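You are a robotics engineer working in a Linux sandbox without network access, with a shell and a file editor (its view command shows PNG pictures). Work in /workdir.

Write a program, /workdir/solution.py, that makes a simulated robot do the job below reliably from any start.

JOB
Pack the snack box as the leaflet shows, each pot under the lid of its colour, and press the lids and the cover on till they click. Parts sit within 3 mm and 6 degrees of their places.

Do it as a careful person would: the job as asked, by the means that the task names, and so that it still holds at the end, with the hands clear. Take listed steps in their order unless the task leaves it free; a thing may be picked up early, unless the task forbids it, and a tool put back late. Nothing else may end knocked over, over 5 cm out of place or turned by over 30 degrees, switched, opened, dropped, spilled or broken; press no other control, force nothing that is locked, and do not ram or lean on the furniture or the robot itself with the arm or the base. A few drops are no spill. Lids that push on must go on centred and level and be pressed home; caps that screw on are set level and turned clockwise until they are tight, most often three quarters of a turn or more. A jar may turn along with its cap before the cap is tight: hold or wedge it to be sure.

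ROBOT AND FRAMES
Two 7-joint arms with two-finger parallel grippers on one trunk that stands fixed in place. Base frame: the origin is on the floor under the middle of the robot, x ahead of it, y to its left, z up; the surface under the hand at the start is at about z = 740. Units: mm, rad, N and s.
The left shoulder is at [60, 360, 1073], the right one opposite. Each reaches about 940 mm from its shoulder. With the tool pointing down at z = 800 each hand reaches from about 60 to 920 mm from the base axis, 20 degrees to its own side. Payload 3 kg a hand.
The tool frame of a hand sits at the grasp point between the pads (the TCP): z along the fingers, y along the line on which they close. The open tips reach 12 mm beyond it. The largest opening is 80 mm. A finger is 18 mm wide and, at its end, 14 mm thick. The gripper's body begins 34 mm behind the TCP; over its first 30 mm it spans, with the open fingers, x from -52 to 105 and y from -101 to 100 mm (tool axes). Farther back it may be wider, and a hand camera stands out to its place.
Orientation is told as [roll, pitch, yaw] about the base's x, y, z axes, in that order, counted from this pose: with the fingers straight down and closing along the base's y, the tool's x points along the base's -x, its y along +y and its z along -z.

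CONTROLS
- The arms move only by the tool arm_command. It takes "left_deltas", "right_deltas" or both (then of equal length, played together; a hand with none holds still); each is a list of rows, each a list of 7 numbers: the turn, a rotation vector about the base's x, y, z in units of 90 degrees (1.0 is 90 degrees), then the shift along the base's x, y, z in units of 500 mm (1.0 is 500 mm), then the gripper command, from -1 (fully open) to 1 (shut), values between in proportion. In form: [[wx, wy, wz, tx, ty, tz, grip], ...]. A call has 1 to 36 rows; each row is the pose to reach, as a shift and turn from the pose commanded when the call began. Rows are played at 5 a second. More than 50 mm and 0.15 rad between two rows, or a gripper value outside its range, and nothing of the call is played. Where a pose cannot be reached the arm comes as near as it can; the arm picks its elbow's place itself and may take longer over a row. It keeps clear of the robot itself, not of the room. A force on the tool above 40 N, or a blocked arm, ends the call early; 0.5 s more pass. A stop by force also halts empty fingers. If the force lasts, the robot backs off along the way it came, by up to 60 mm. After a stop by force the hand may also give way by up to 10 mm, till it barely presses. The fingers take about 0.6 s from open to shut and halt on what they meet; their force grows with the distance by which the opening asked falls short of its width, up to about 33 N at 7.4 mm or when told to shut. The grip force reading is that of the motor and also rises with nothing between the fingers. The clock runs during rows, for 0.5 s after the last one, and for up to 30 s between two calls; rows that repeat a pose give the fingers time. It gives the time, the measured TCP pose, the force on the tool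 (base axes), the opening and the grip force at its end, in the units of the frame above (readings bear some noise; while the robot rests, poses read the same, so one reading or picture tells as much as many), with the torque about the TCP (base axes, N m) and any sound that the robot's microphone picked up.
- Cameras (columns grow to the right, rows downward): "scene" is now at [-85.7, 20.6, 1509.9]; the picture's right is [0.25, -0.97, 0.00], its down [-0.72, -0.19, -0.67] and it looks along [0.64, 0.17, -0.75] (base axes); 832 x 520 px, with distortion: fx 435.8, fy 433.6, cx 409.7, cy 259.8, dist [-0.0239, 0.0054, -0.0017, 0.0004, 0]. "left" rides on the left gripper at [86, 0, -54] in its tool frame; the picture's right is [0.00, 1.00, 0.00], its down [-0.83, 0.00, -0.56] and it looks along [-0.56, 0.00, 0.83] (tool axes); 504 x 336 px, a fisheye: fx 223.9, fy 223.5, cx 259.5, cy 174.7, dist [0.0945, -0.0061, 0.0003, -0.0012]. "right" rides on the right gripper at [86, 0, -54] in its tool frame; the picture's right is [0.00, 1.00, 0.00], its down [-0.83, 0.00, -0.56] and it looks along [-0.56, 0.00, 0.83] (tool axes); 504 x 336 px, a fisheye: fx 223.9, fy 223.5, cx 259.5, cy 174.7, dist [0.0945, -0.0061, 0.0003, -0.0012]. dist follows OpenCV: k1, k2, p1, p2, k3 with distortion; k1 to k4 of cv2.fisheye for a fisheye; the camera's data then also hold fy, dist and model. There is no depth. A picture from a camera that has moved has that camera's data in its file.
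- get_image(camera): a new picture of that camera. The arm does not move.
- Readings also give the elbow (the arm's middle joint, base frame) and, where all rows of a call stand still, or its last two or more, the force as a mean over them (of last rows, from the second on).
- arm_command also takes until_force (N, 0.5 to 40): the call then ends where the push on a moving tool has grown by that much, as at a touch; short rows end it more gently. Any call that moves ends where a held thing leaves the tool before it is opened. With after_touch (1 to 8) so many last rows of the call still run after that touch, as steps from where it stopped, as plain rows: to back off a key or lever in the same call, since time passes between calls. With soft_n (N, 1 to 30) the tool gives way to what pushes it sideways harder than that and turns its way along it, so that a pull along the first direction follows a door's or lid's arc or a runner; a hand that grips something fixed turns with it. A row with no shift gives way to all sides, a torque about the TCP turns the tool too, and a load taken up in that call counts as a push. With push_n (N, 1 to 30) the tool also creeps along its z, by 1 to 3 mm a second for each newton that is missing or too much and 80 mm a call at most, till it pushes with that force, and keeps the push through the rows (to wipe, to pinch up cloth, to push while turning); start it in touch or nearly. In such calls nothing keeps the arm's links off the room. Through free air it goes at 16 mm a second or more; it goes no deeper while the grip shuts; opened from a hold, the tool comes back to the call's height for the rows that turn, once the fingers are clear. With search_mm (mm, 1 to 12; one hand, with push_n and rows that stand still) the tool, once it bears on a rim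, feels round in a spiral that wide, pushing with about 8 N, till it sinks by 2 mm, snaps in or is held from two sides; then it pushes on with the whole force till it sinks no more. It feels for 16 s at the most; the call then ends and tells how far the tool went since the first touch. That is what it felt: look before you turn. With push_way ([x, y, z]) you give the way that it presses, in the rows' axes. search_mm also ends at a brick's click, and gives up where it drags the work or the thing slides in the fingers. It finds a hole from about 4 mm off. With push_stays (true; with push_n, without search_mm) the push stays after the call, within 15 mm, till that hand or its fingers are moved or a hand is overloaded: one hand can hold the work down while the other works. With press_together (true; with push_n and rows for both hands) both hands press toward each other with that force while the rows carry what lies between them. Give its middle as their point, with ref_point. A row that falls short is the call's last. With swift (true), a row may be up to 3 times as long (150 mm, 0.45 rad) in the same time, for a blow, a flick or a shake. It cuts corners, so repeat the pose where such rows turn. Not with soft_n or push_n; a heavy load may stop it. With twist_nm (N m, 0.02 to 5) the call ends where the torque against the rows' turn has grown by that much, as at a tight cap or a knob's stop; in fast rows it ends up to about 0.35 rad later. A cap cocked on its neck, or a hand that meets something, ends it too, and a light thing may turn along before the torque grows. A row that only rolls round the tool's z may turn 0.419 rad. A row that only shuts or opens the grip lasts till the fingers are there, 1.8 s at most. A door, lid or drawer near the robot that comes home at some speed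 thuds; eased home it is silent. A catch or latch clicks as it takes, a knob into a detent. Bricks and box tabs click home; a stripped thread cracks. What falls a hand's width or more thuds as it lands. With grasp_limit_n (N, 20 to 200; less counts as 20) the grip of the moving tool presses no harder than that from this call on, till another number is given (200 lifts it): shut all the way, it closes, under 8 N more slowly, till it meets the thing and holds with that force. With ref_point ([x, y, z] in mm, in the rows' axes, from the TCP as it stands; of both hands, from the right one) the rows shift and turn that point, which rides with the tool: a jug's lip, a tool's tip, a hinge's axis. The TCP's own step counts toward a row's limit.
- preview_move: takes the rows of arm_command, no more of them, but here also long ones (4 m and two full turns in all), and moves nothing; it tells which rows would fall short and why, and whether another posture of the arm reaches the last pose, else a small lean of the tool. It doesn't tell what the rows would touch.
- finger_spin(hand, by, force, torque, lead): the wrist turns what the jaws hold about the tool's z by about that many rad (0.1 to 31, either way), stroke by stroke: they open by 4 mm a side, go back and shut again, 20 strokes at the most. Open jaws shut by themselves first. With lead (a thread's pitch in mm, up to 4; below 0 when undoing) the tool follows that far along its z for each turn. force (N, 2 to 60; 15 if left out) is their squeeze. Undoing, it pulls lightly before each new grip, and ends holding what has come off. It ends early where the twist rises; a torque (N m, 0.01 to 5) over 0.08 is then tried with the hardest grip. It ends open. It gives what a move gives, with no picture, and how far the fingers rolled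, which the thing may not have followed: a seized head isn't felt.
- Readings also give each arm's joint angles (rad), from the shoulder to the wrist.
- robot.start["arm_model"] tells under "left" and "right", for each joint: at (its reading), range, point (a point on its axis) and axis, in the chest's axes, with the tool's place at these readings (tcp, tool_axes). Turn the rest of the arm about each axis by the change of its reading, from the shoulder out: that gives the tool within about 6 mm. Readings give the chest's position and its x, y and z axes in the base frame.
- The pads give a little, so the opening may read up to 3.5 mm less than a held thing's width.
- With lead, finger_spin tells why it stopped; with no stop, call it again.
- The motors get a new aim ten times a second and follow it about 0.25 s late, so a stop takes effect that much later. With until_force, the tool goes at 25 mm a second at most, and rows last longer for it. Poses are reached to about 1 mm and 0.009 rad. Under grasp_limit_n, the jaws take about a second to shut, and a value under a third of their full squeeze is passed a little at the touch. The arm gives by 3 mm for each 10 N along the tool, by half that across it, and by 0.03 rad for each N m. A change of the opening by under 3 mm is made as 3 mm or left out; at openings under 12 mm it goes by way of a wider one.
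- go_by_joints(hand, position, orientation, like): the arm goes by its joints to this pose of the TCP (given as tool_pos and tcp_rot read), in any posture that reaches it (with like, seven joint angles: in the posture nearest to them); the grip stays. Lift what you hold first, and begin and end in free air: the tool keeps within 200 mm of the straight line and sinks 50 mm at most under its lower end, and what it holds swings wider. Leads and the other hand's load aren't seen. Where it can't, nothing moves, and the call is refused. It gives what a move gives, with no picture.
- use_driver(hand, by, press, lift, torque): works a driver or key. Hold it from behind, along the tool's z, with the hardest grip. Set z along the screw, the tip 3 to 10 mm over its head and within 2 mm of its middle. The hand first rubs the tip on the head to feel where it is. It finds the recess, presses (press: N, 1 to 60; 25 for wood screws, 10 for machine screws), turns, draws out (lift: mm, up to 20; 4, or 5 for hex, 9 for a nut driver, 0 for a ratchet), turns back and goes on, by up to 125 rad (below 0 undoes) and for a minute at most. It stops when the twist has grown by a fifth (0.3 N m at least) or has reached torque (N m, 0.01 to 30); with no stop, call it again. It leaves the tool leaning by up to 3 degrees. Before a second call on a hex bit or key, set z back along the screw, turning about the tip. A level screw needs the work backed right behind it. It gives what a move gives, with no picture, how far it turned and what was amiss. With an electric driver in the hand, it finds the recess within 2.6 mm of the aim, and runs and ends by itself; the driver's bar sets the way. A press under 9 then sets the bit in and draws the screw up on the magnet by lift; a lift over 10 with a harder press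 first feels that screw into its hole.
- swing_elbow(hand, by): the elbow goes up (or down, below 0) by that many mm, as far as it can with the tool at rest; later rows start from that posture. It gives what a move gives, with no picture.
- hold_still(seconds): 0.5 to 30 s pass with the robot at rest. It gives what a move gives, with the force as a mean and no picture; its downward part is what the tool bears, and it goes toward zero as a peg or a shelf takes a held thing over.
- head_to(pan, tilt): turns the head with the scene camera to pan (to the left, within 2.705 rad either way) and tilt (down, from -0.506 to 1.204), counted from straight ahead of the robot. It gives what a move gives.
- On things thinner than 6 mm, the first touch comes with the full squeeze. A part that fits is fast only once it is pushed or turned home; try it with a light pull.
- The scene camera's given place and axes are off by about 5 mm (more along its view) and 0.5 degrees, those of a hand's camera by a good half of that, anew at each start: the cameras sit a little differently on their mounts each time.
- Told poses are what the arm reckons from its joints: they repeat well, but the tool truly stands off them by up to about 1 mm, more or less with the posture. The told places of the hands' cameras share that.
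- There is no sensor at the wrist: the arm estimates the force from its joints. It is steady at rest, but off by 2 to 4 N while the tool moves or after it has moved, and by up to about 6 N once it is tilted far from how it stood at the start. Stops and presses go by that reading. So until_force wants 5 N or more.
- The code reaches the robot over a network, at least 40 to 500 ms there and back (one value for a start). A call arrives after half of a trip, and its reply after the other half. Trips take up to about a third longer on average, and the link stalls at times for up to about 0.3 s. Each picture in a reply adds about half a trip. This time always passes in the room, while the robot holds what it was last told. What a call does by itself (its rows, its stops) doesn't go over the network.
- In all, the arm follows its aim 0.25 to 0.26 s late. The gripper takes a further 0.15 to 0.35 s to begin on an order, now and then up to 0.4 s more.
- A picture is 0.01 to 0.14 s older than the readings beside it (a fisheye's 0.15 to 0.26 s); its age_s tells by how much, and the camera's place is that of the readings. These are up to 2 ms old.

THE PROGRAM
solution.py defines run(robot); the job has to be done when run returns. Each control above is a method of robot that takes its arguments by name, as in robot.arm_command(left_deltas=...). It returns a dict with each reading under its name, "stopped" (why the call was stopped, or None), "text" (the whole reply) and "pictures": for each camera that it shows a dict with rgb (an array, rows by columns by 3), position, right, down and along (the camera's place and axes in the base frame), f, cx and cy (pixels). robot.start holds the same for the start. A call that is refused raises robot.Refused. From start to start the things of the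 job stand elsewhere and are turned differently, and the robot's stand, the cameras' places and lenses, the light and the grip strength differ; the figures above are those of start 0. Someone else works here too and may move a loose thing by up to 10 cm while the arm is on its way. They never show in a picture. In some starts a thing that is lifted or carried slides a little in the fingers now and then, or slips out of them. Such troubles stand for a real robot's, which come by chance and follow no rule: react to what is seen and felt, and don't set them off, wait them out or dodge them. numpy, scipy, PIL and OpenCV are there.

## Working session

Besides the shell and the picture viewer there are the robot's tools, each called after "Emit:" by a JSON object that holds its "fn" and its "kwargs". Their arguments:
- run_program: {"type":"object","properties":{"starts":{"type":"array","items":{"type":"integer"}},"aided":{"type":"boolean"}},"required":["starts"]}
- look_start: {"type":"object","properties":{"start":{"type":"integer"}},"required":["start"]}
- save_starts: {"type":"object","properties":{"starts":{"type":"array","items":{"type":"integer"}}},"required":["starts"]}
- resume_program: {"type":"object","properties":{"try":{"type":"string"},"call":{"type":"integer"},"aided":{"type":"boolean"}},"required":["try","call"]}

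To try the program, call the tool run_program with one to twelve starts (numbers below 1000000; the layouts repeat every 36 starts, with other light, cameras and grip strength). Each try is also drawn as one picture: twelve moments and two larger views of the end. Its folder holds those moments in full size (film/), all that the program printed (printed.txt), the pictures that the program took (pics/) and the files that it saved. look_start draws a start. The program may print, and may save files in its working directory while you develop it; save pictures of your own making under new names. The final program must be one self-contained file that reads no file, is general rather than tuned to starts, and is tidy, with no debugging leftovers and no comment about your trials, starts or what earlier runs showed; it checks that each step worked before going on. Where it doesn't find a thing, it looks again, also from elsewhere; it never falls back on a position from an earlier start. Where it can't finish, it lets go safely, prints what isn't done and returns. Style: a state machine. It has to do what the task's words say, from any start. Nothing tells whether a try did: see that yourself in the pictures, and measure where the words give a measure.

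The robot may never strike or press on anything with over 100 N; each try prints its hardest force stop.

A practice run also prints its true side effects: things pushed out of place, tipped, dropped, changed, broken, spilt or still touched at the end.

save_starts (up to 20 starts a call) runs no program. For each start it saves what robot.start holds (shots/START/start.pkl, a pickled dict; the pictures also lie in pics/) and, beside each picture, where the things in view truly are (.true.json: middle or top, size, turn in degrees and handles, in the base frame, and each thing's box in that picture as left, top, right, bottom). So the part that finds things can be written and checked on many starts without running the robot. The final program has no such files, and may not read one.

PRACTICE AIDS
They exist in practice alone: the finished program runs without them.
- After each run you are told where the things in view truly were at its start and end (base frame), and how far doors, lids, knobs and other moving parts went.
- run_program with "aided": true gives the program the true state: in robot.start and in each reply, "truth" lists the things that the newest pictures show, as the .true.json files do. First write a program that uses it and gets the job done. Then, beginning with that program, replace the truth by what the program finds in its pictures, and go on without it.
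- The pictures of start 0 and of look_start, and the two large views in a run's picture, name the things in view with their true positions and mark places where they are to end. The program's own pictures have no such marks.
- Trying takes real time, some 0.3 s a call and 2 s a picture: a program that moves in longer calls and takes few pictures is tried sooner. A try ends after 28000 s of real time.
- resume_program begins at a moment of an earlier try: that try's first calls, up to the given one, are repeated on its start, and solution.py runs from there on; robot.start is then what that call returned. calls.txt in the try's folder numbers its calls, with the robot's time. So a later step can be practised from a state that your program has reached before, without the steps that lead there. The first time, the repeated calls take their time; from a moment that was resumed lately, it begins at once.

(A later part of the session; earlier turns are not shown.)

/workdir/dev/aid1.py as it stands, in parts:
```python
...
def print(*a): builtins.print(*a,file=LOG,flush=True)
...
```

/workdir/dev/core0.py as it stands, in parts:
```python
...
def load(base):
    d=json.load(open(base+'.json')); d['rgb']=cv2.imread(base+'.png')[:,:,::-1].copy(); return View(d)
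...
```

```bash
cd /workdir; ls; ls dev runs; cat dev/core0.py; cat dev/lib0.py; cat dev/aid1.py
```

```text
dev
pics
runs
shots
solution.py
start0
v
dev:
aid1.py
cal6.npy
cal6.py
cam.py
core0.py
leaf.py
lib0.py
m6.py
slips.py
stats.py
t.py
t2.py
tile.py

runs:
003_start1
004_start6
005_start6
006_start6
007_start11
008_start10
008_start15
008_start16
008_start2
008_start6
008_start8
import numpy as np, cv2, json
from scipy.spatial import ConvexHull
from scipy.spatial.transform import Rotation
def rot(v): return cv2.Rodrigues(np.asarray(v,float).reshape(3,1))[0]
def pose(p=(0,0,0),v=(0,0,0)):
    T=np.eye(4);T[:3,:3]=rot(v);T[:3,3]=p;return T
def inv(T):
    I=np.eye(4);I[:3,:3]=T[:3,:3].T;I[:3,3]=-T[:3,:3].T@T[:3,3];return I
def apply(T,P): return np.asarray(P,float)@T[:3,:3].T+T[:3,3]
def unit(v): return v/np.maximum(np.linalg.norm(v,axis=-1,keepdims=True),1e-12)
class View:
    def __init__(s,pic):
        s.rgb=pic['rgb'].astype(np.float32)
        M=np.array([pic['right'],pic['down'],pic['along']],float).T
        u,_,vt=np.linalg.svd(M)
        s.told=np.eye(4);s.told[:3,:3]=u@vt;s.told[:3,3]=pic['position']
        s.T=s.told.copy()
        s.f=np.array([pic['f'],pic['fy']]);s.c=np.array([pic['cx'],pic['cy']]);s.k=np.array(pic['dist']);s.fish=pic['model']=='fisheye'
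    def pix(s,Q):
        x,y,z=Q[...,0],Q[...,1],Q[...,2];k=s.k
        if s.fish:
            r=np.hypot(x,y)+1e-12;th=np.minimum(np.arctan2(r,z),1.5);t2=th*th
            g=th*(1+t2*(k[0]+t2*(k[1]+t2*(k[2]+t2*k[3]))))/r;u,v=g*x,g*y
        else:
            a=x/z;b=y/z;r2=a*a+b*b;g=1+r2*(k[0]+r2*(k[1]+r2*k[4]))
            u=a*g+2*k[2]*a*b+k[3]*(r2+2*a*a); v=b*g+k[2]*(r2+2*b*b)+2*k[3]*a*b
        return np.stack([u,v],-1)*s.f+s.c
    def project(s,P): return s.pix(apply(inv(s.T),P))
    def rays(s,uv):
        ab=(np.asarray(uv,float)-s.c)/s.f;a,b=ab[...,0],ab[...,1];k=s.k
        if s.fish:
            td=np.hypot(a,b)+1e-12; th=td.copy()
            for _ in range(12):
                t2=th*th; th=td/(1+t2*(k[0]+t2*(k[1]+t2*(k[2]+t2*k[3]))))
            g=np.sin(th)/td; D=np.stack([a*g,b*g,np.cos(th)],-1)
        else:
            x,y=a.copy(),b.copy()
            for _ in range(8):
                r2=x*x+y*y; g=1+r2*(k[0]+r2*(k[1]+r2*k[4]))
                x,y=(a-2*k[2]*x*y-k[3]*(r2+2*x*x))/g,(b-k[2]*(r2+2*y*y)-2*k[3]*x*y)/g
            D=unit(np.stack([x,y,np.ones_like(x)],-1))
        return D@s.T[:3,:3].T
def load(base):
    d=json.load(open(base+'.json')); d['rgb']=cv2.imread(base+'.png')[:,:,::-1].copy(); return View(d)
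def sample(img,uv):
    uv=uv.astype(np.float32);sh=uv.shape[:-1];uv=uv.reshape(sh[0],-1,2)
    o=cv2.remap(img,uv[...,0],uv[...,1],cv2.INTER_LINEAR,borderMode=cv2.BORDER_REPLICATE)
    return o.reshape(sh+img.shape[2:])
def ortho(v,T,xr,yr,s):
    xs=np.arange(xr[0],xr[1],1/s); ys=np.arange(yr[1],yr[0],-1/s)
    P=np.zeros((len(ys),len(xs),3));P[...,0]=xs[None];P[...,1]=ys[:,None]
    uv=v.project(apply(T,P)).astype(np.float32)
    return cv2.remap(v.rgb,uv[...,0],uv[...,1],cv2.INTER_CUBIC)
import numpy as np, time, pickle
from scipy.spatial.transform import Rotation as Rot
R0=np.diag([-1.,1.,-1.])
def ori(yaw=0,pitch=0,roll=0):
    return Rot.from_euler('xyz',[roll,pitch,yaw]).as_matrix()
class Bot:
    def __init__(s,robot):
        s.r=robot; s.last=robot.start; s.grip={'left':-1,'right':-1}; s.n=0
    def pose(s,h):
        a=s.last[h+'_tcp_rot']
        return np.array(s.last[h+'_tool_pos'],float), Rot.from_euler('xyz',a).as_matrix()
    def move(s,h,p,R=None,grip=None,step=45,hold=0,**kw):
        p0,Ra=s.pose(h)
        if R is None: R=Ra
        if grip is not None: s.grip[h]=grip
        w=Rot.from_matrix(R@Ra.T).as_rotvec(); d=np.array(p,float)-p0
        n=int(max(1,np.ceil(np.linalg.norm(d)/step),np.ceil(np.linalg.norm(w)/0.14)))
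        rows=[list(w*(k/n)/(np.pi/2))+list(d*(k/n)/500)+[s.grip[h]] for k in range(1,n+1)]
        rows+= [rows[-1]]*hold
        t0=time.time()
        s.last=s.r.arm_command(**{h+'_deltas':[[float(x) for x in r] for r in rows]},**kw)
        L=s.last
        print(h,'to',np.round(p,1),'->',L[h+'_tool_pos'],L[h+'_tcp_rot'],'F',L[h+'_contact_force'],'w',L[h+'_grip_width'],L[h+'_gripper_force'],'t',L['t'],'stop',L['stopped'],list(L.get('pictures',{})),'%.1fs'%(time.time()-t0))
        return L
    def pic(s,h):
        t0=time.time()
        L=s.r.get_image(camera=h)
        print('pic',h,'%.1fs'%(time.time()-t0),list(L.keys()))
        return L
    def look(s,h,target,dist,yaw,tilt):
        """camera looks at target from dist, its axis tilted from the vertical by tilt toward yaw"""
        R=ori(yaw,-(tilt-0.597))
        Rt=R@R0
        along=Rt@np.array([-0.5627,0,0.8266])
        cam=np.array(target)-dist*along
        p=cam-Rt@np.array([86,0,-54.])
        return s.move(h,p,R)
import numpy as np, time, pickle
from scipy.spatial.transform import Rotation as Rot
import builtins
LOG=open('log.txt','w')
def print(*a): builtins.print(*a,file=LOG,flush=True)
def ori(yaw=0): return Rot.from_euler('z',yaw).as_matrix()
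def wrap(a): return (a+np.pi)%(2*np.pi)-np.pi
SH={'left':np.array([60,360.]),'right':np.array([60,-360.])}
LIM={'left':(-3.45,1.88),'right':(-1.88,3.45)}
class Bot:
    def __init__(s,robot):
        s.r=robot; s.last=robot.start; s.w={'left':80,'right':80}; s.yaw={'left':0,'right':0}; s.T={}; s.upd(robot.start); s.log=[]
    def upd(s,L):
        for t in L.get('truth') or []: s.T[t['name']]=t
    def pose(s,h): return np.array(s.last[h+'_tool_pos'],float), Rot.from_euler('xyz',s.last[h+'_tcp_rot']).as_matrix()
    def move(s,h,p=None,yaw=None,w=None,step=40,hold=0,say=None,**kw):
        p0,Ra=s.pose(h)
        if w is not None: s.w[h]=w
        y0=s.yaw[h]; yaw=y0 if yaw is None else yaw
        still=p is None
        d=np.zeros(3) if still else np.array(p,float)-p0
        n=int(max(1,np.ceil(np.linalg.norm(d)/step),np.ceil(abs(yaw-y0)/0.135)))
        if n>33:
            s.move(h,p0+d/2,(y0+yaw)/2); return s.move(h,p,yaw,w,step,hold,say,**kw)
        rows=[list((0 if still else 1)*Rot.from_matrix(ori(y0+(yaw-y0)*k/n)@Ra.T).as_rotvec()/(np.pi/2))+list(d*(k/n)/500)+[1-s.w[h]/40] for k in range(1,n+1)]
        if abs(yaw-y0)>3: 
            s.move(h,p0+d/2,(y0+yaw)/2); return s.move(h,p,yaw,w,step,hold,say,**kw)
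        rows+=[rows[-1]]*hold
        L=s.last=s.r.arm_command(**{h+'_deltas':[[float(x) for x in r] for r in rows]},**kw); s.yaw[h]=yaw; s.upd(L)
        extra={k:v for k,v in L.items() if not k.startswith(('left_','right_','chest','head','left j','right j')) and k not in('t','text','truth','pictures','stopped')}
        if say or L['stopped'] or extra: print('  ',say,h,'t',L['t'],None if still else np.round(p,1),'->',L[h+'_tool_pos'],'F',L[h+'_contact_force'],'w',L[h+'_grip_width'],L[h+'_gripper_force'],'stop',L['stopped'],extra)
        return L
    def pic(s,h):
        L=s.r.get_image(camera=h); s.upd(L); s.log.append((h,{k:v for k,v in s.last.items() if k!='truth'},L['pictures'][h],L['truth'])); return L
    def rel(s,h,n,tag):
        t=s.T[n]; p,R=s.pose(h); print('   ',tag,n,'rel',(R.T@(np.array(t['centre'])-p)).round(1),'yaw',round(np.degrees(wrap(np.radians(t['yaw'])-s.yaw[h]))),'tilt',t['tilt'])
def legal(h,p,yaw):
    az=np.arctan2(*(p[:2]-SH[h])[::-1])
    if np.linalg.norm(p[:2]-SH[h])>795: return None
    for k in(0,-1,1):
        if LIM[h][0]<yaw+2*np.pi*k-az<LIM[h][1]: return yaw+2*np.pi*k
def run(robot):
    T0=time.time(); b=Bot(robot)
    park={'left':[400,520,1000],'right':[400,-520,1000]}
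    b.move('right',park['right']); b.move('left',park['left']); b.pic('scene')
    def fr(n):
        t=b.T[n]; return np.array(t['centre'][:2]+[t['foot_top_z'][0]]),np.radians(t['yaw'])
    def inbox(x,y,z):
        c,a=fr('teal snack box'); return c+ori(a)@[x,y,z],a
    jobs=[('white divider',(0,0,27),0,(-49,0,4),0,20,12,'sym'),('yellow divider',(16,0,27),0,(-49,0,4),np.pi/2,20,12,'sym'),
      ('ice pack',(0,0,44),np.pi/2,(31,0,4),0,45,30,'sym'),('green toddler spoon',(0,-16,14.5),np.pi/2,(64,0,28.5),0,40,18.5,'dir'),('orange toddler fork',(0,-16,14.5),np.pi/2,(96,0,28.5),0,40,18.5,'dir')]
    cells={'red':(-82,31,135),'green':(-16,31,52),'yellow':(-82,-31,45),'purple':(-16,-31,128)}
    jobs+=[(c+' snack pot',(0,0,47),0,(x,y,4),np.radians(a-90),76,59,'round') for c,(x,y,a) in cells.items()]
    jobs+=[(c+' pot lid',(0,0,14),0,(x,y,41),np.radians(a-90),76,61,'round') for c,(x,y,a) in cells.items()]
    jobs+=[('snack box cover',(0,0,72),0,(0,0,20),0,50,40,'sym')]
    cur=None
    for n,g,gy,dst,dy,wo,wr,kind in jobs:
        b.pic('scene')
        c,a=fr(n); q,qa=inbox(*dst); qa+=dy
        if 'lid' in n: q[:2]=fr(n.replace('pot lid','snack pot'))[0][:2]
        best=None
        for h in SH:
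            for f1 in (0,np.pi):
                for f2 in ((0,np.pi) if kind!='dir' else (0,)):
                    if kind=='round': a=-f1
                    p1=c+ori(a)@g; p2=q+ori(qa+f2)@g
                    y1=legal(h,p1,wrap(a+gy+f1)); y2=legal(h,p2,wrap(qa+f2+gy+f1))
                    if y1 is None or y2 is None: continue
                    cost=abs(y1)+abs(y2)+(np.linalg.norm(p1[:2]-SH[h])+np.linalg.norm(p2[:2]-SH[h]))/100
                    if best is None or cost<best[0]: best=(cost,h,p1,y1,p2,y2)
        if best is None or ('lid' in n and np.linalg.norm(q[:2]-inbox(*dst)[0][:2])>10): print('skip',n); continue
        _,h,p1,y1,p2,y2=best
        print(n,h)
        if cur and cur!=h: b.move(cur,park[cur],0)
        cur=h
        b.move(h,[*p1[:2],p1[2]+70],y1,wo); b.pic(h)
        if np.linalg.norm(fr(n)[0]-c)>2:
            print('MOVED',n,c,fr(n)); p1=fr(n)[0]+ori(a)@g;  b.move(h,[*p1[:2],p1[2]+70],y1,wo)
        b.move(h,p1+[0,0,8],y1,step=20); b.move(h,p1,y1,step=4,hold=1)
        b.move(h,w=0,hold=5,say='grip'); b.pic(h); b.rel(h,n,'gripped')
        b.move(h,p1+[0,0,20],step=5); b.rel(h,n,'up20')
        b.move(h,[*p1[:2],p1[2]+80],step=20,say='lift'); b.rel(h,n,'up80')
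        b.move(h,[*p2[:2],p1[2]+80],y2,say='carry'); b.rel(h,n,'carried')
        up=34 if dst[2]<5 else 16
        b.move(h,p2+[0,0,up],y2,step=15,hold=2); b.pic(h); b.rel(h,n,'above')
        if b.last[h+'_grip_width']<1: print('LOST'); b.move(h,p2+[0,0,100],w=80); continue
        if 'cover' in n: p2=p2-[0,0,8]
        b.move(h,p2+[0,0,-2],y2,step=4,until_force=8,say='insert'); b.pic(h); b.rel(h,n,'in')
        if 'cover' in n:
            for f in (10,20,30): b.move(h,hold=7,push_n=f,say='push%d'%f); b.rel(h,n,'pushed')
        b.move(h,w=wr,hold=4,say='open')
        p,_=b.pose(h); b.move(h,p+[0,0,30],step=8,say='away')
        if 'lid' in n:
            print('   ',b.T[n]); b.pic(h)
            b.move(h,w=0,hold=4); b.move(h,[*p2[:2],798],step=4,until_force=6,say='touch')
            for f in (10,20,30): b.move(h,hold=7,push_n=f,say='push%d'%f); print('   ',b.T[n]['foot_top_z'])
        p,_=b.pose(h); b.move(h,[*p[:2],900],step=20,say='up'); b.pic(h)
        c,a=fr(n); bc,ba=fr('teal snack box'); print('  RESULT',n,(ori(ba).T@(c-bc)).round(1),'yaw',round(np.degrees(wrap(a-ba))),'tilt',b.T[n]['tilt'],'box',bc,np.degrees(ba))
    builtins.print('real',time.time()-T0)
    pickle.dump(b.log,open('log.pkl','wb'))
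```

```bash
cd /workdir; cat dev/cam.py; cat dev/cal6.py; cat dev/m6.py; cat dev/tile.py; cat dev/slips.py; cat runs/008_start2/printed.txt | tail -30
```

```text
import numpy as np, cv2, json, pickle
def loadpic(base):
    d=json.load(open(base+'.json'))
    for k in ('position','right','down','along','dist'): d[k]=np.array(d[k],float)
    d['rgb']=cv2.imread(base+'.png')[:,:,::-1].copy()
    return d
def project(p,P):
    P=np.asarray(P,float); Q=P-p['position']
    x=Q@p['right'];y=Q@p['down'];z=Q@p['along']
    k=p['dist']
    if p['model']=='fisheye':
        r=np.hypot(x,y)+1e-12; th=np.arctan2(r,z); t2=th*th
        td=th*(1+t2*(k[0]+t2*(k[1]+t2*(k[2]+t2*k[3]))))
        u=td*x/r; v=td*y/r
    else:
        a=x/z;b=y/z;r2=a*a+b*b
        g=1+r2*(k[0]+r2*(k[1]+r2*k[4]))
        u=a*g+2*k[2]*a*b+k[3]*(r2+2*a*a); v=b*g+k[2]*(r2+2*b*b)+2*k[3]*a*b
    return np.stack([p['f']*u+p['cx'],p['fy']*v+p['cy']],-1)
def truth(i):
    T={}
    for c in ['scene','left','right']:
        for t in json.load(open(f'/workdir/shots/{i}/pics/000_{c}.true.json'))['things']: T[t['name']]=t
    return T
def rays(p,uv):
    uv=np.asarray(uv,float); a=(uv[...,0]-p['cx'])/p['f']; b=(uv[...,1]-p['cy'])/p['fy']; k=p['dist']
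    if p['model']=='fisheye':
        td=np.hypot(a,b)+1e-12; th=td.copy()
        for _ in range(12):
            t2=th*th; th=td/(1+t2*(k[0]+t2*(k[1]+t2*(k[2]+t2*k[3]))))
        s=np.sin(th)/td; x,y,z=a*s,b*s,np.cos(th)
    else:
        x,y=a.copy(),b.copy()
        for _ in range(8):
            r2=x*x+y*y; g=1+r2*(k[0]+r2*(k[1]+r2*k[4]))
            x,y=(a-2*k[2]*x*y-k[3]*(r2+2*x*x))/g,(b-k[2]*(r2+2*y*y)-2*k[3]*x*y)/g
        z=np.ones_like(x)
    D=x[...,None]*p['right']+y[...,None]*p['down']+z[...,None]*p['along']
    return D/np.linalg.norm(D,axis=-1,keepdims=True)
def onplane(p,uv,z):
    D=rays(p,uv); t=(z-p['position'][2])/D[...,2]
    return p['position']+t[...,None]*D
def tri(obs):
    A=np.zeros((3,3));b=np.zeros(3)
    for p,uv in obs:
        d=rays(p,uv);M=np.eye(3)-np.outer(d,d);A+=M;b+=M@p['position']
    return np.linalg.solve(A,b)
def ortho(p,o,ex,ey,xr,yr,s):
    """picture of the plane o+x*ex+y*ey; rows run from yr[1] down to yr[0]"""
    xs=np.arange(xr[0],xr[1],1/s); ys=np.arange(yr[1],yr[0],-1/s)
    P=np.array(o,float)+xs[None,:,None]*np.array(ex,float)+ys[:,None,None]*np.array(ey,float)
    uv=project(p,P).astype(np.float32)
    return cv2.remap(p['rgb'],uv[...,0],uv[...,1],cv2.INTER_CUBIC)
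def grid(im,xr,yr,s,step=10):
    im=np.ascontiguousarray(im); ov=im.copy()
    for x in range(int(np.ceil(xr[0]/step))*step,int(xr[1])+1,step):
        u=int(round((x-xr[0])*s)); cv2.line(ov,(u,0),(u,im.shape[0]),(255,255,255),1)
    for y in range(int(np.ceil(yr[0]/step))*step,int(yr[1])+1,step):
        v=int(round((yr[1]-y)*s)); cv2.line(ov,(0,v),(im.shape[1],v),(255,255,255),1)
    im=cv2.addWeighted(im,0.75,ov,0.25,0)
    for x in range(int(np.ceil(xr[0]/step))*step,int(xr[1])+1,step):
        cv2.putText(im,str(x),(int((x-xr[0])*s)+1,12),0,0.35,(255,0,0),1)
    for y in range(int(np.ceil(yr[0]/step))*step,int(yr[1])+1,step):
        cv2.putText(im,str(y),(1,int((yr[1]-y)*s)-1),0,0.35,(255,0,0),1)
    return im
def save(f,im): cv2.imwrite('/workdir/v/'+f,np.ascontiguousarray(im[:,:,::-1]))
import sys,glob,pickle; sys.path.insert(0,'dev')
from core0 import *
from cam import save,grid
from scipy.optimize import least_squares
ids='026 028 030 033 036 039 041 043 047 049 052 054 061 063 065 068'.split()
V=[View(l[3]) for l in pickle.load(open('runs/006_start6/log.pkl','rb')) if l[0]=='box']
x=np.zeros(6+3+2+1+2+6*len(V)+1); x[2]=0; x[6:9]=[488,22,np.radians(-98)]; x[9:11]=[117,62.5]
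def geom(x):
    B=pose([x[6],x[7],740],[0,0,x[8]]); return B
def pts(x,S):
    # S rows: axis, sign, t
    P=np.zeros((len(S),3)); P[:,2]=34.3+x[-1]
    ax=S[:,0]==0
    P[:,0]=np.where(ax,S[:,1]*x[9],S[:,2]); P[:,1]=np.where(ax,S[:,2],S[:,1]*x[10]); return P
def proj(x,k,P):
    v=V[k]; T=v.told@pose(x[:3],x[3:6])@pose(x[14+6*k:17+6*k],x[17+6*k:20+6*k])
    uv=v.pix(apply(inv(T)@geom(x),P)); return (uv-v.c)*(1+x[11])+v.c+x[12:14]
S0=np.array([(0,s,t) for s in(-1,1) for t in np.arange(-52,53,3)]+[(1,s,t) for s in(-1,1) for t in np.arange(-106,107,3)],float)
for R,free in [(18,0),(10,0),(4,0),(3,0),(3,1),(3,1)]:
    M=[]
    for k,v in enumerate(V):
        e=apply(inv(geom(x)),v.T[:3,3])
        S=S0[np.where(S0[:,0]==0,S0[:,1]*e[0]<85,S0[:,1]*e[1]<30)]
        P=pts(x,S); p=proj(x,k,P); S2=S.copy();S2[:,2]+=0.1; t=unit(proj(x,k,pts(x,S2))-p)
        n=np.stack([t[:,1],-t[:,0]],-1); o=proj(x,k,P*[1.01,1.01,1])-p; n*=np.sign((n*o).sum(1))[:,None]
        ss=np.arange(-R-4,R+4.01,0.25)
        pr=np.mean([sample(v.rgb,p[:,None]+n[:,None]*ss[None,:,None]+t[:,None]*d) for d in(-1,0,1)],0)
        g=pr[...,0]-0.5*(pr[...,1]+pr[...,2]); ch=g/(pr.mean(-1)+10)
        d=(g[:,8:]-g[:,:-8]); 
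        ok=(ch[:,:-24]<-0.35)&(ch[:,24:]>0.3)
        dd=d[:,8:-8]*ok; j=dd.argmax(1); good=dd.max(1)>25
        jj=j[:,None]+8+np.arange(-6,7); w=np.take_along_axis(d,jj,1); w=np.maximum(w-0.5*w.max(1,keepdims=True),0)
        s=(w*ss[4:-4][jj]).sum(1)/(w.sum(1)+1e-9)
        q=p+n*s[:,None]; good&=(q[:,0]>8)&(q[:,0]<495)&(q[:,1]>6)&(q[:,1]<300)
        M.append((S[good],n[good],q[good]))
    sig=np.r_[[5]*3,[0.01]*3,5,5,0.05,10,10,1e-6 if not free else 0.02,[1e-4 if not free else 3]*2,np.tile([0.3]*3+[0.001]*3,len(V)),10]
    x00=np.zeros_like(x);x00[6:11]=[488,22,np.radians(-98),117,62.5]
    def res(x): return np.concatenate([((proj(x,k,pts(x,S))-q)*n).sum(1) for k,(S,n,q) in enumerate(M)])
    r=least_squares(lambda x:np.r_[res(x)/0.5,(x-x00)/sig],x,loss='soft_l1',x_scale=sig,max_nfev=12); x=r.x
    print(R,len(res(x)),'rms',res(x).std().round(3),'mount',x[:3].round(2),np.degrees(x[3:6]).round(2),'box',x[6:8].round(2),np.degrees(x[8]).round(2),x[9:14].round(3),34.3+x[-1])
    if R==3 and not free: np.save('dev/cal6.npy',x)
print(np.c_[x[14:-1].reshape(-1,6)[:,:3],x[14:-1].reshape(-1,6)[:,3:]*1000].round(2))
import sys,glob,pickle; sys.path.insert(0,'/workdir/dev')
from core0 import *
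from cam import save,grid
log=pickle.load(open('/workdir/runs/006_start6/log.pkl','rb'))
x=np.load('/workdir/dev/cal6.npy')
V=[View(l[3]) for l in log]
for k,v in enumerate(V):
    if log[k][1]=='left': v.T=v.told@pose(x[:3],x[3:6])
    if k<16: v.T=v.T@pose(x[14+6*k:17+6*k],x[17+6*k:20+6*k])
B=pose([x[6],x[7],740],[0,0,x[8]])
def show(im,g=1.4): return np.clip(im*g,0,255).astype(np.uint8)
def frame(o,ex,ey):
    T=np.eye(4);T[:3,0]=ex;T[:3,1]=ey;T[:3,2]=np.cross(ex,ey);T[:3,3]=o;return T
def eye(k,T=None): return apply(inv(B if T is None else T),V[k].T[:3,3])
import sys, cv2, numpy as np
# tile.py out scale cols files...
out=sys.argv[1]; s=float(sys.argv[2]); cols=int(sys.argv[3]); fs=sys.argv[4:]
ims=[]
for f in fs:
    im=cv2.imread(f); im=cv2.resize(im,None,fx=s,fy=s,interpolation=cv2.INTER_CUBIC if s>1 else cv2.INTER_AREA)
    cv2.putText(im,f.split('/')[-1][:-4],(4,16),0,0.5,(0,0,255),1); ims.append(im)
H=max(i.shape[0] for i in ims);W=max(i.shape[1] for i in ims)
ims=[cv2.copyMakeBorder(i,0,H-i.shape[0],0,W-i.shape[1],0) for i in ims]
while len(ims)%cols: ims.append(np.zeros_like(ims[0]))
cv2.imwrite(out,np.vstack([np.hstack(ims[k:k+cols]) for k in range(0,len(ims),cols)]))
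import sys,re,glob
for f in sys.argv[1:]:
    base=None
    for l in open(f):
        m=re.match(r'\s+(gripped|up20|up80|carried|above|in) (.*) rel \[(.*)\] yaw (\S+) tilt (\S+)',l)
        if not m: continue
        r=[float(x) for x in m.group(3).split()]
        if m.group(1)=='gripped': base=r; last=r; first=True
        if max(abs(a-b) for a,b in zip(r,last))>1.8 or int(m.group(5))>1: print(f.split('/')[1],m.group(2),m.group(1),'base',base,'now',r,'yaw',m.group(4),'tilt',m.group(5))
        last=r
real 359.8362445831299
```

```bash
cd /workdir; grep -n -A22 "green snack pot right\|green snack pot left" runs/008_start2/log.txt | cut -c1-260; ls runs/008_start2 runs/008_start2/film; python3 dev/slips.py runs/00[78]*/log.txt | cut -c1-200
```

```text
91:green snack pot right
92-   grip right t 194.4 None -> [642.9, -384.2, 786.7] F [-1.2, 1.2, 1.0] w 52.8 28.0 stop None {}
93-    gripped green snack pot rel [  0.1   0.2 -24.7] yaw -165 tilt 0
94-    up20 green snack pot rel [  0.3   0.1 -25.1] yaw -165 tilt 0
95-   lift right t 198.1 [ 643. -384.  867.] -> [642.5, -384.5, 867.2] F [-1.2, -1.1, 0.3] w 52.8 27.8 stop None {}
96-    up80 green snack pot rel [  0.5  -0.5 -25.2] yaw -165 tilt 0
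97-   carry right t 200.0 [520.   13.2 867. ] -> [588.9, -208.8, 867.1] F [-1.9, -1.4, 0.7] w 0.0 7.0 stop stopped in row 5 (right hand): the held thing left the tool; the commanded pose is now the measured one {'stopped in row 5 (right hand)': 'the held thing
98-    carried green snack pot rel [   3.7   27.1 -104.9] yaw -115 tilt 180
99-    above green snack pot rel [ 114.8 -175.9  -62.6] yaw -115 tilt 180
100-LOST
101-yellow snack pot right
102-   grip right t 216.3 None -> [843.2, -284.0, 785.5] F [-2.1, -1.5, -0.8] w 52.8 27.4 stop None {}
103-    gripped yellow snack pot rel [ -0.1  -0.  -23.5] yaw 42 tilt 0
104-    up20 yellow snack pot rel [  0.1   0.  -23.3] yaw 42 tilt 0
105-   lift right t 220.0 [ 843. -284.  867.] -> [842.5, -284.1, 866.7] F [-1.5, 0.3, -2.2] w 52.8 27.9 stop None {}
106-    up80 yellow snack pot rel [  0.4   0.1 -23.7] yaw 42 tilt 0
107-   carry right t 223.2 [552.1  97.8 867. ] -> [552.2, 97.1, 866.6] F [-0.9, -0.3, -1.6] w 52.8 28.1 stop None {}
108-    carried yellow snack pot rel [  0.8   0.2 -23.6] yaw 42 tilt 0
109-    above yellow snack pot rel [  0.3  -0.1 -23.6] yaw 42 tilt 0
110-   insert right t 228.5 [552.1  97.8 789. ] -> [552.9, 97.8, 789.1] F [-1.9, 0.3, -2.4] w 52.8 28.6 stop None {}
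111-    in yellow snack pot rel [  0.    0.2 -23.1] yaw 42 tilt 0
112-   open right t 231.1 None -> [552.9, 97.8, 789.1] F [-2.0, 0.5, -2.1] w 59.1 0.1 stop None {}
113-   away right t 232.7 [552.9  97.8 819.1] -> [552.4, 97.7, 819.4] F [-0.3, 1.1, -1.9] w 59.1 0.0 stop None {}
runs/008_start2:
calls.txt
film
film.png
log.pkl
log.txt
pics
printed.txt
solution.py

runs/008_start2/film:
00_0s.png
01_24s.png
02_47s.png
03_79s.png
04_96s.png
05_136s.png
06_169s.png
07_231s.png
08_263s.png
09_339s.png
10_381s.png
11_419s.png
008_start10 green pot lid in base [0.8, 0.8, -8.9] now [1.2, 1.4, -8.4] yaw -57 tilt 2
008_start10 yellow pot lid in base [0.0, 2.0, -8.7] now [0.4, 1.0, -8.9] yaw -90 tilt 3
008_start15 yellow pot lid in base [-0.8, 0.4, -10.0] now [-1.5, 0.8, -9.6] yaw -1 tilt 7
008_start16 ice pack carried base [1.0, -1.5, -20.5] now [0.1, 1.3, -20.4] yaw 90 tilt 1
008_start16 orange toddler fork up20 base [87.2, -61.8, -7.7] now [86.5, -62.9, -28.6] yaw -95 tilt 0
008_start16 orange toddler fork up80 base [87.2, -61.8, -7.7] now [86.0, -62.3, -87.9] yaw -95 tilt 0
008_start16 orange toddler fork carried base [87.2, -61.8, -7.7] now [451.2, 105.1, -90.1] yaw 126 tilt 0
008_start16 orange toddler fork above base [87.2, -61.8, -7.7] now [452.7, 110.2, -52.0] yaw 126 tilt 0
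008_start2 green snack pot carried base [0.1, 0.2, -24.7] now [3.7, 27.1, -104.9] yaw -115 tilt 180
008_start2 green snack pot above base [0.1, 0.2, -24.7] now [114.8, -175.9, -62.6] yaw -115 tilt 180
008_start2 red pot lid in base [0.6, 0.4, -8.5] now [0.0, -0.3, -8.3] yaw -153 tilt 2
```

View /workdir/runs/008_start2/film.png

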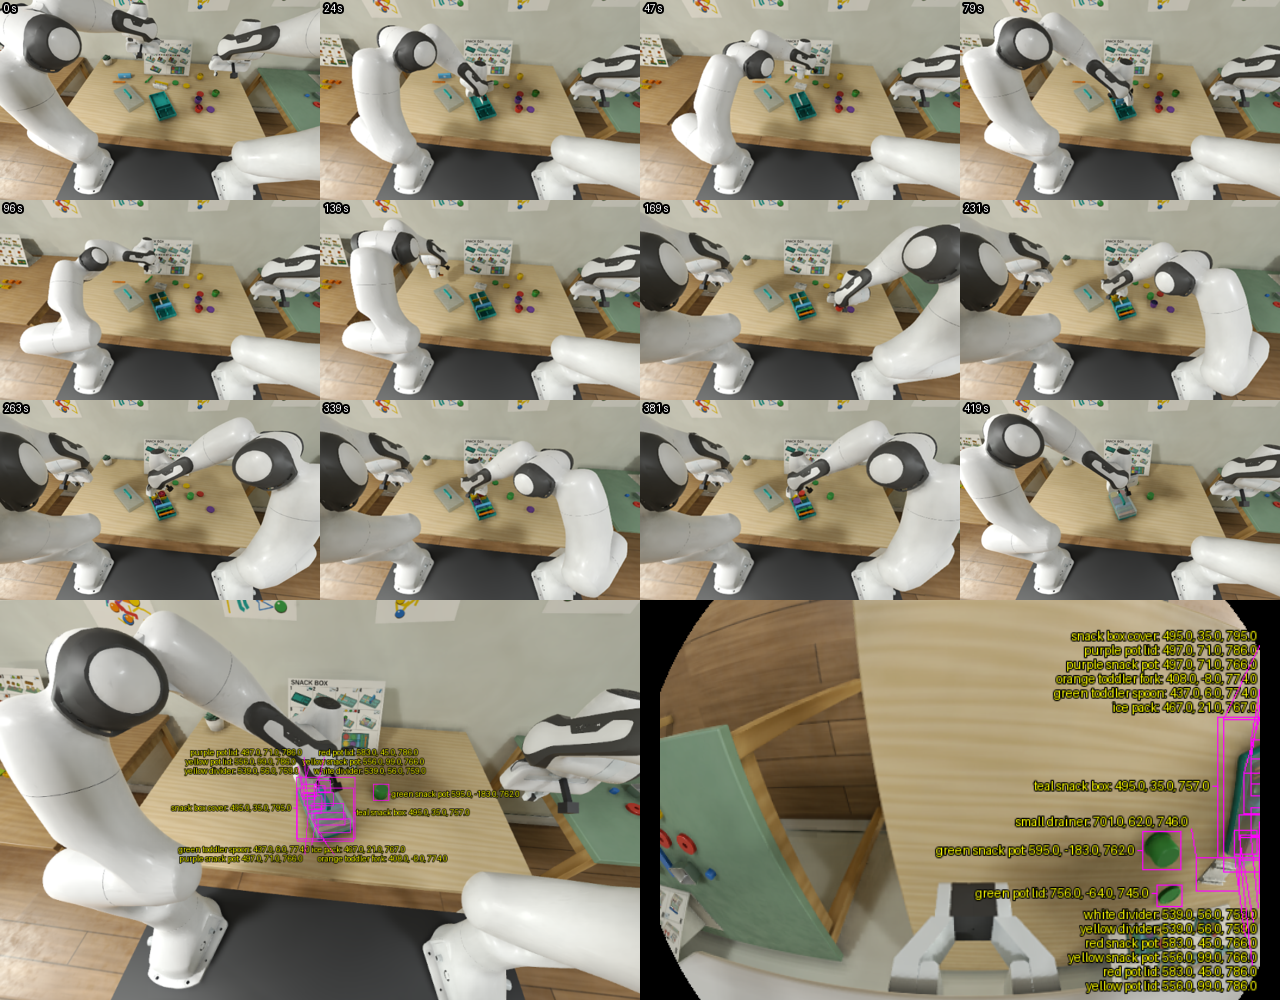

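```bash
cd /workdir; cat > dev/showlog.py <<'E'
import sys,pickle,cv2,numpy as np
log=pickle.load(open(sys.argv[1],'rb')); s=float(sys.argv[2]); cols=int(sys.argv[3]); ids=[int(a) for a in sys.argv[4:]]
ims=[]
for i in ids:
    im=cv2.resize(log[i][2]['rgb'][:,:,::-1],(int(504*s),int(336*s)),interpolation=cv2.INTER_AREA if s<1 else cv2.INTER_CUBIC); cv2.putText(im,str(i),(4,16),0,0.5,(0,0,255),1); ims.append(im)
while len(ims)%cols: ims.append(np.zeros_like(ims[0]))
cv2.imwrite('/workdir/v/log.png',np.vstack([np.hstack(ims[k:k+cols]) for k in range(0,len(ims),cols)]))
E
python3 - <<'E'
import pickle
log=pickle.load(open('/workdir/runs/008_start6/log.pkl','rb'))
print(' '.join(f"{i}:{l[0][0]}{'' if l[0]=='scene' else round(l[1][l[0]+'_grip_width'])}" for i,l in enumerate(log)))
print(log[2][3][0]); print({k:v for k,v in log[2][2].items() if k!='rgb'})
E
python3 dev/showlog.py runs/008_start6/log.pkl 0.8 4 2 3 4 5 8 9 10 11 14 15 16 17 20 21 22 23
```

```text
0:s 1:s 2:l20 3:l4 4:l4 5:l4 6:l12 7:s 8:l20 9:l3 10:l3 11:l3 12:l12 13:s 14:l45 15:l22 16:l22 17:l22 18:l30 19:s 20:l40 21:l13 22:l13 23:l13 24:l18 25:s 26:l40 27:l13 28:l13 29:l13 30:l18 31:s 32:r76 33:r53 34:r53 35:r53 36:r59 37:s 38:r76 39:r53 40:r53 41:r53 42:r59 43:s 44:r76 45:r52 46:r52 47:r52 48:r60 49:s 50:r75 51:r52 52:r52 53:r52 54:r59 55:s 56:r76 57:r54 58:r54 59:r54 60:r61 61:r0 62:s 63:r76 64:r54 65:r54 66:r54 67:r61 68:r0 69:s 70:r76 71:r54 72:r54 73:r54 74:r61 75:r0 76:s 77:r76 78:r54 79:r54 80:r54 81:r61 82:r0 83:s 84:l50 85:l18 86:l18 87:l18 88:l40
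{'name': 'teal snack box', 'centre': [488.0, 22.0, 757.0], 'size': [241.0, 135.0, 35.0], 'yaw': -98.0, 'tilt': 0, 'foot_top_z': [740.0, 775.0]}
{'position': array([647. ,  88.1, 896.9]), 'right': array([0.9963, 0.0851, 0.0043]), 'down': array([ 0.0682, -0.8264,  0.559 ]), 'along': array([ 0.051 , -0.5566, -0.8291]), 'f': 223.9, 'cx': 259.5, 'cy': 174.7, 'fy': 223.5, 'dist': array([ 0.0945, -0.0061,  0.0003, -0.0012]), 'model': 'fisheye', 'age_s': 0.169}
```

View /workdir/v/log.png

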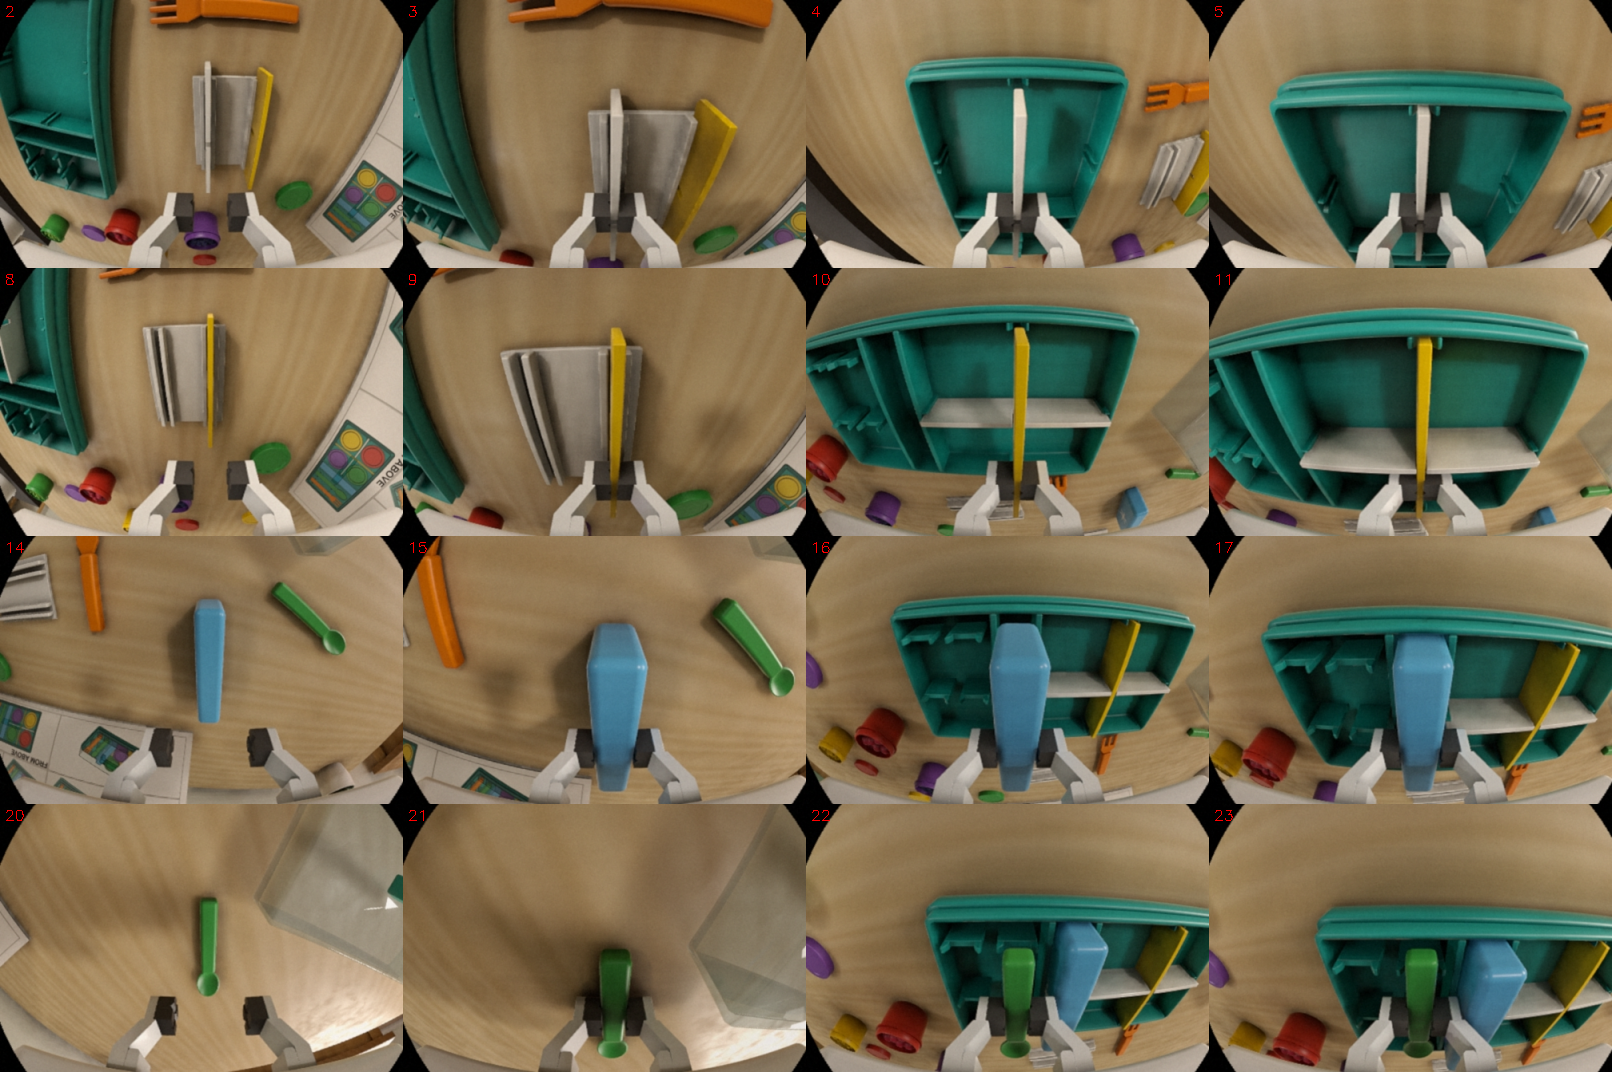

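```bash
cd /workdir; python3 dev/showlog.py runs/008_start6/log.pkl 0.8 4 32 33 34 35 50 51 52 54 56 57 58 60 84 85 86 88
```

```text
(no output)
```

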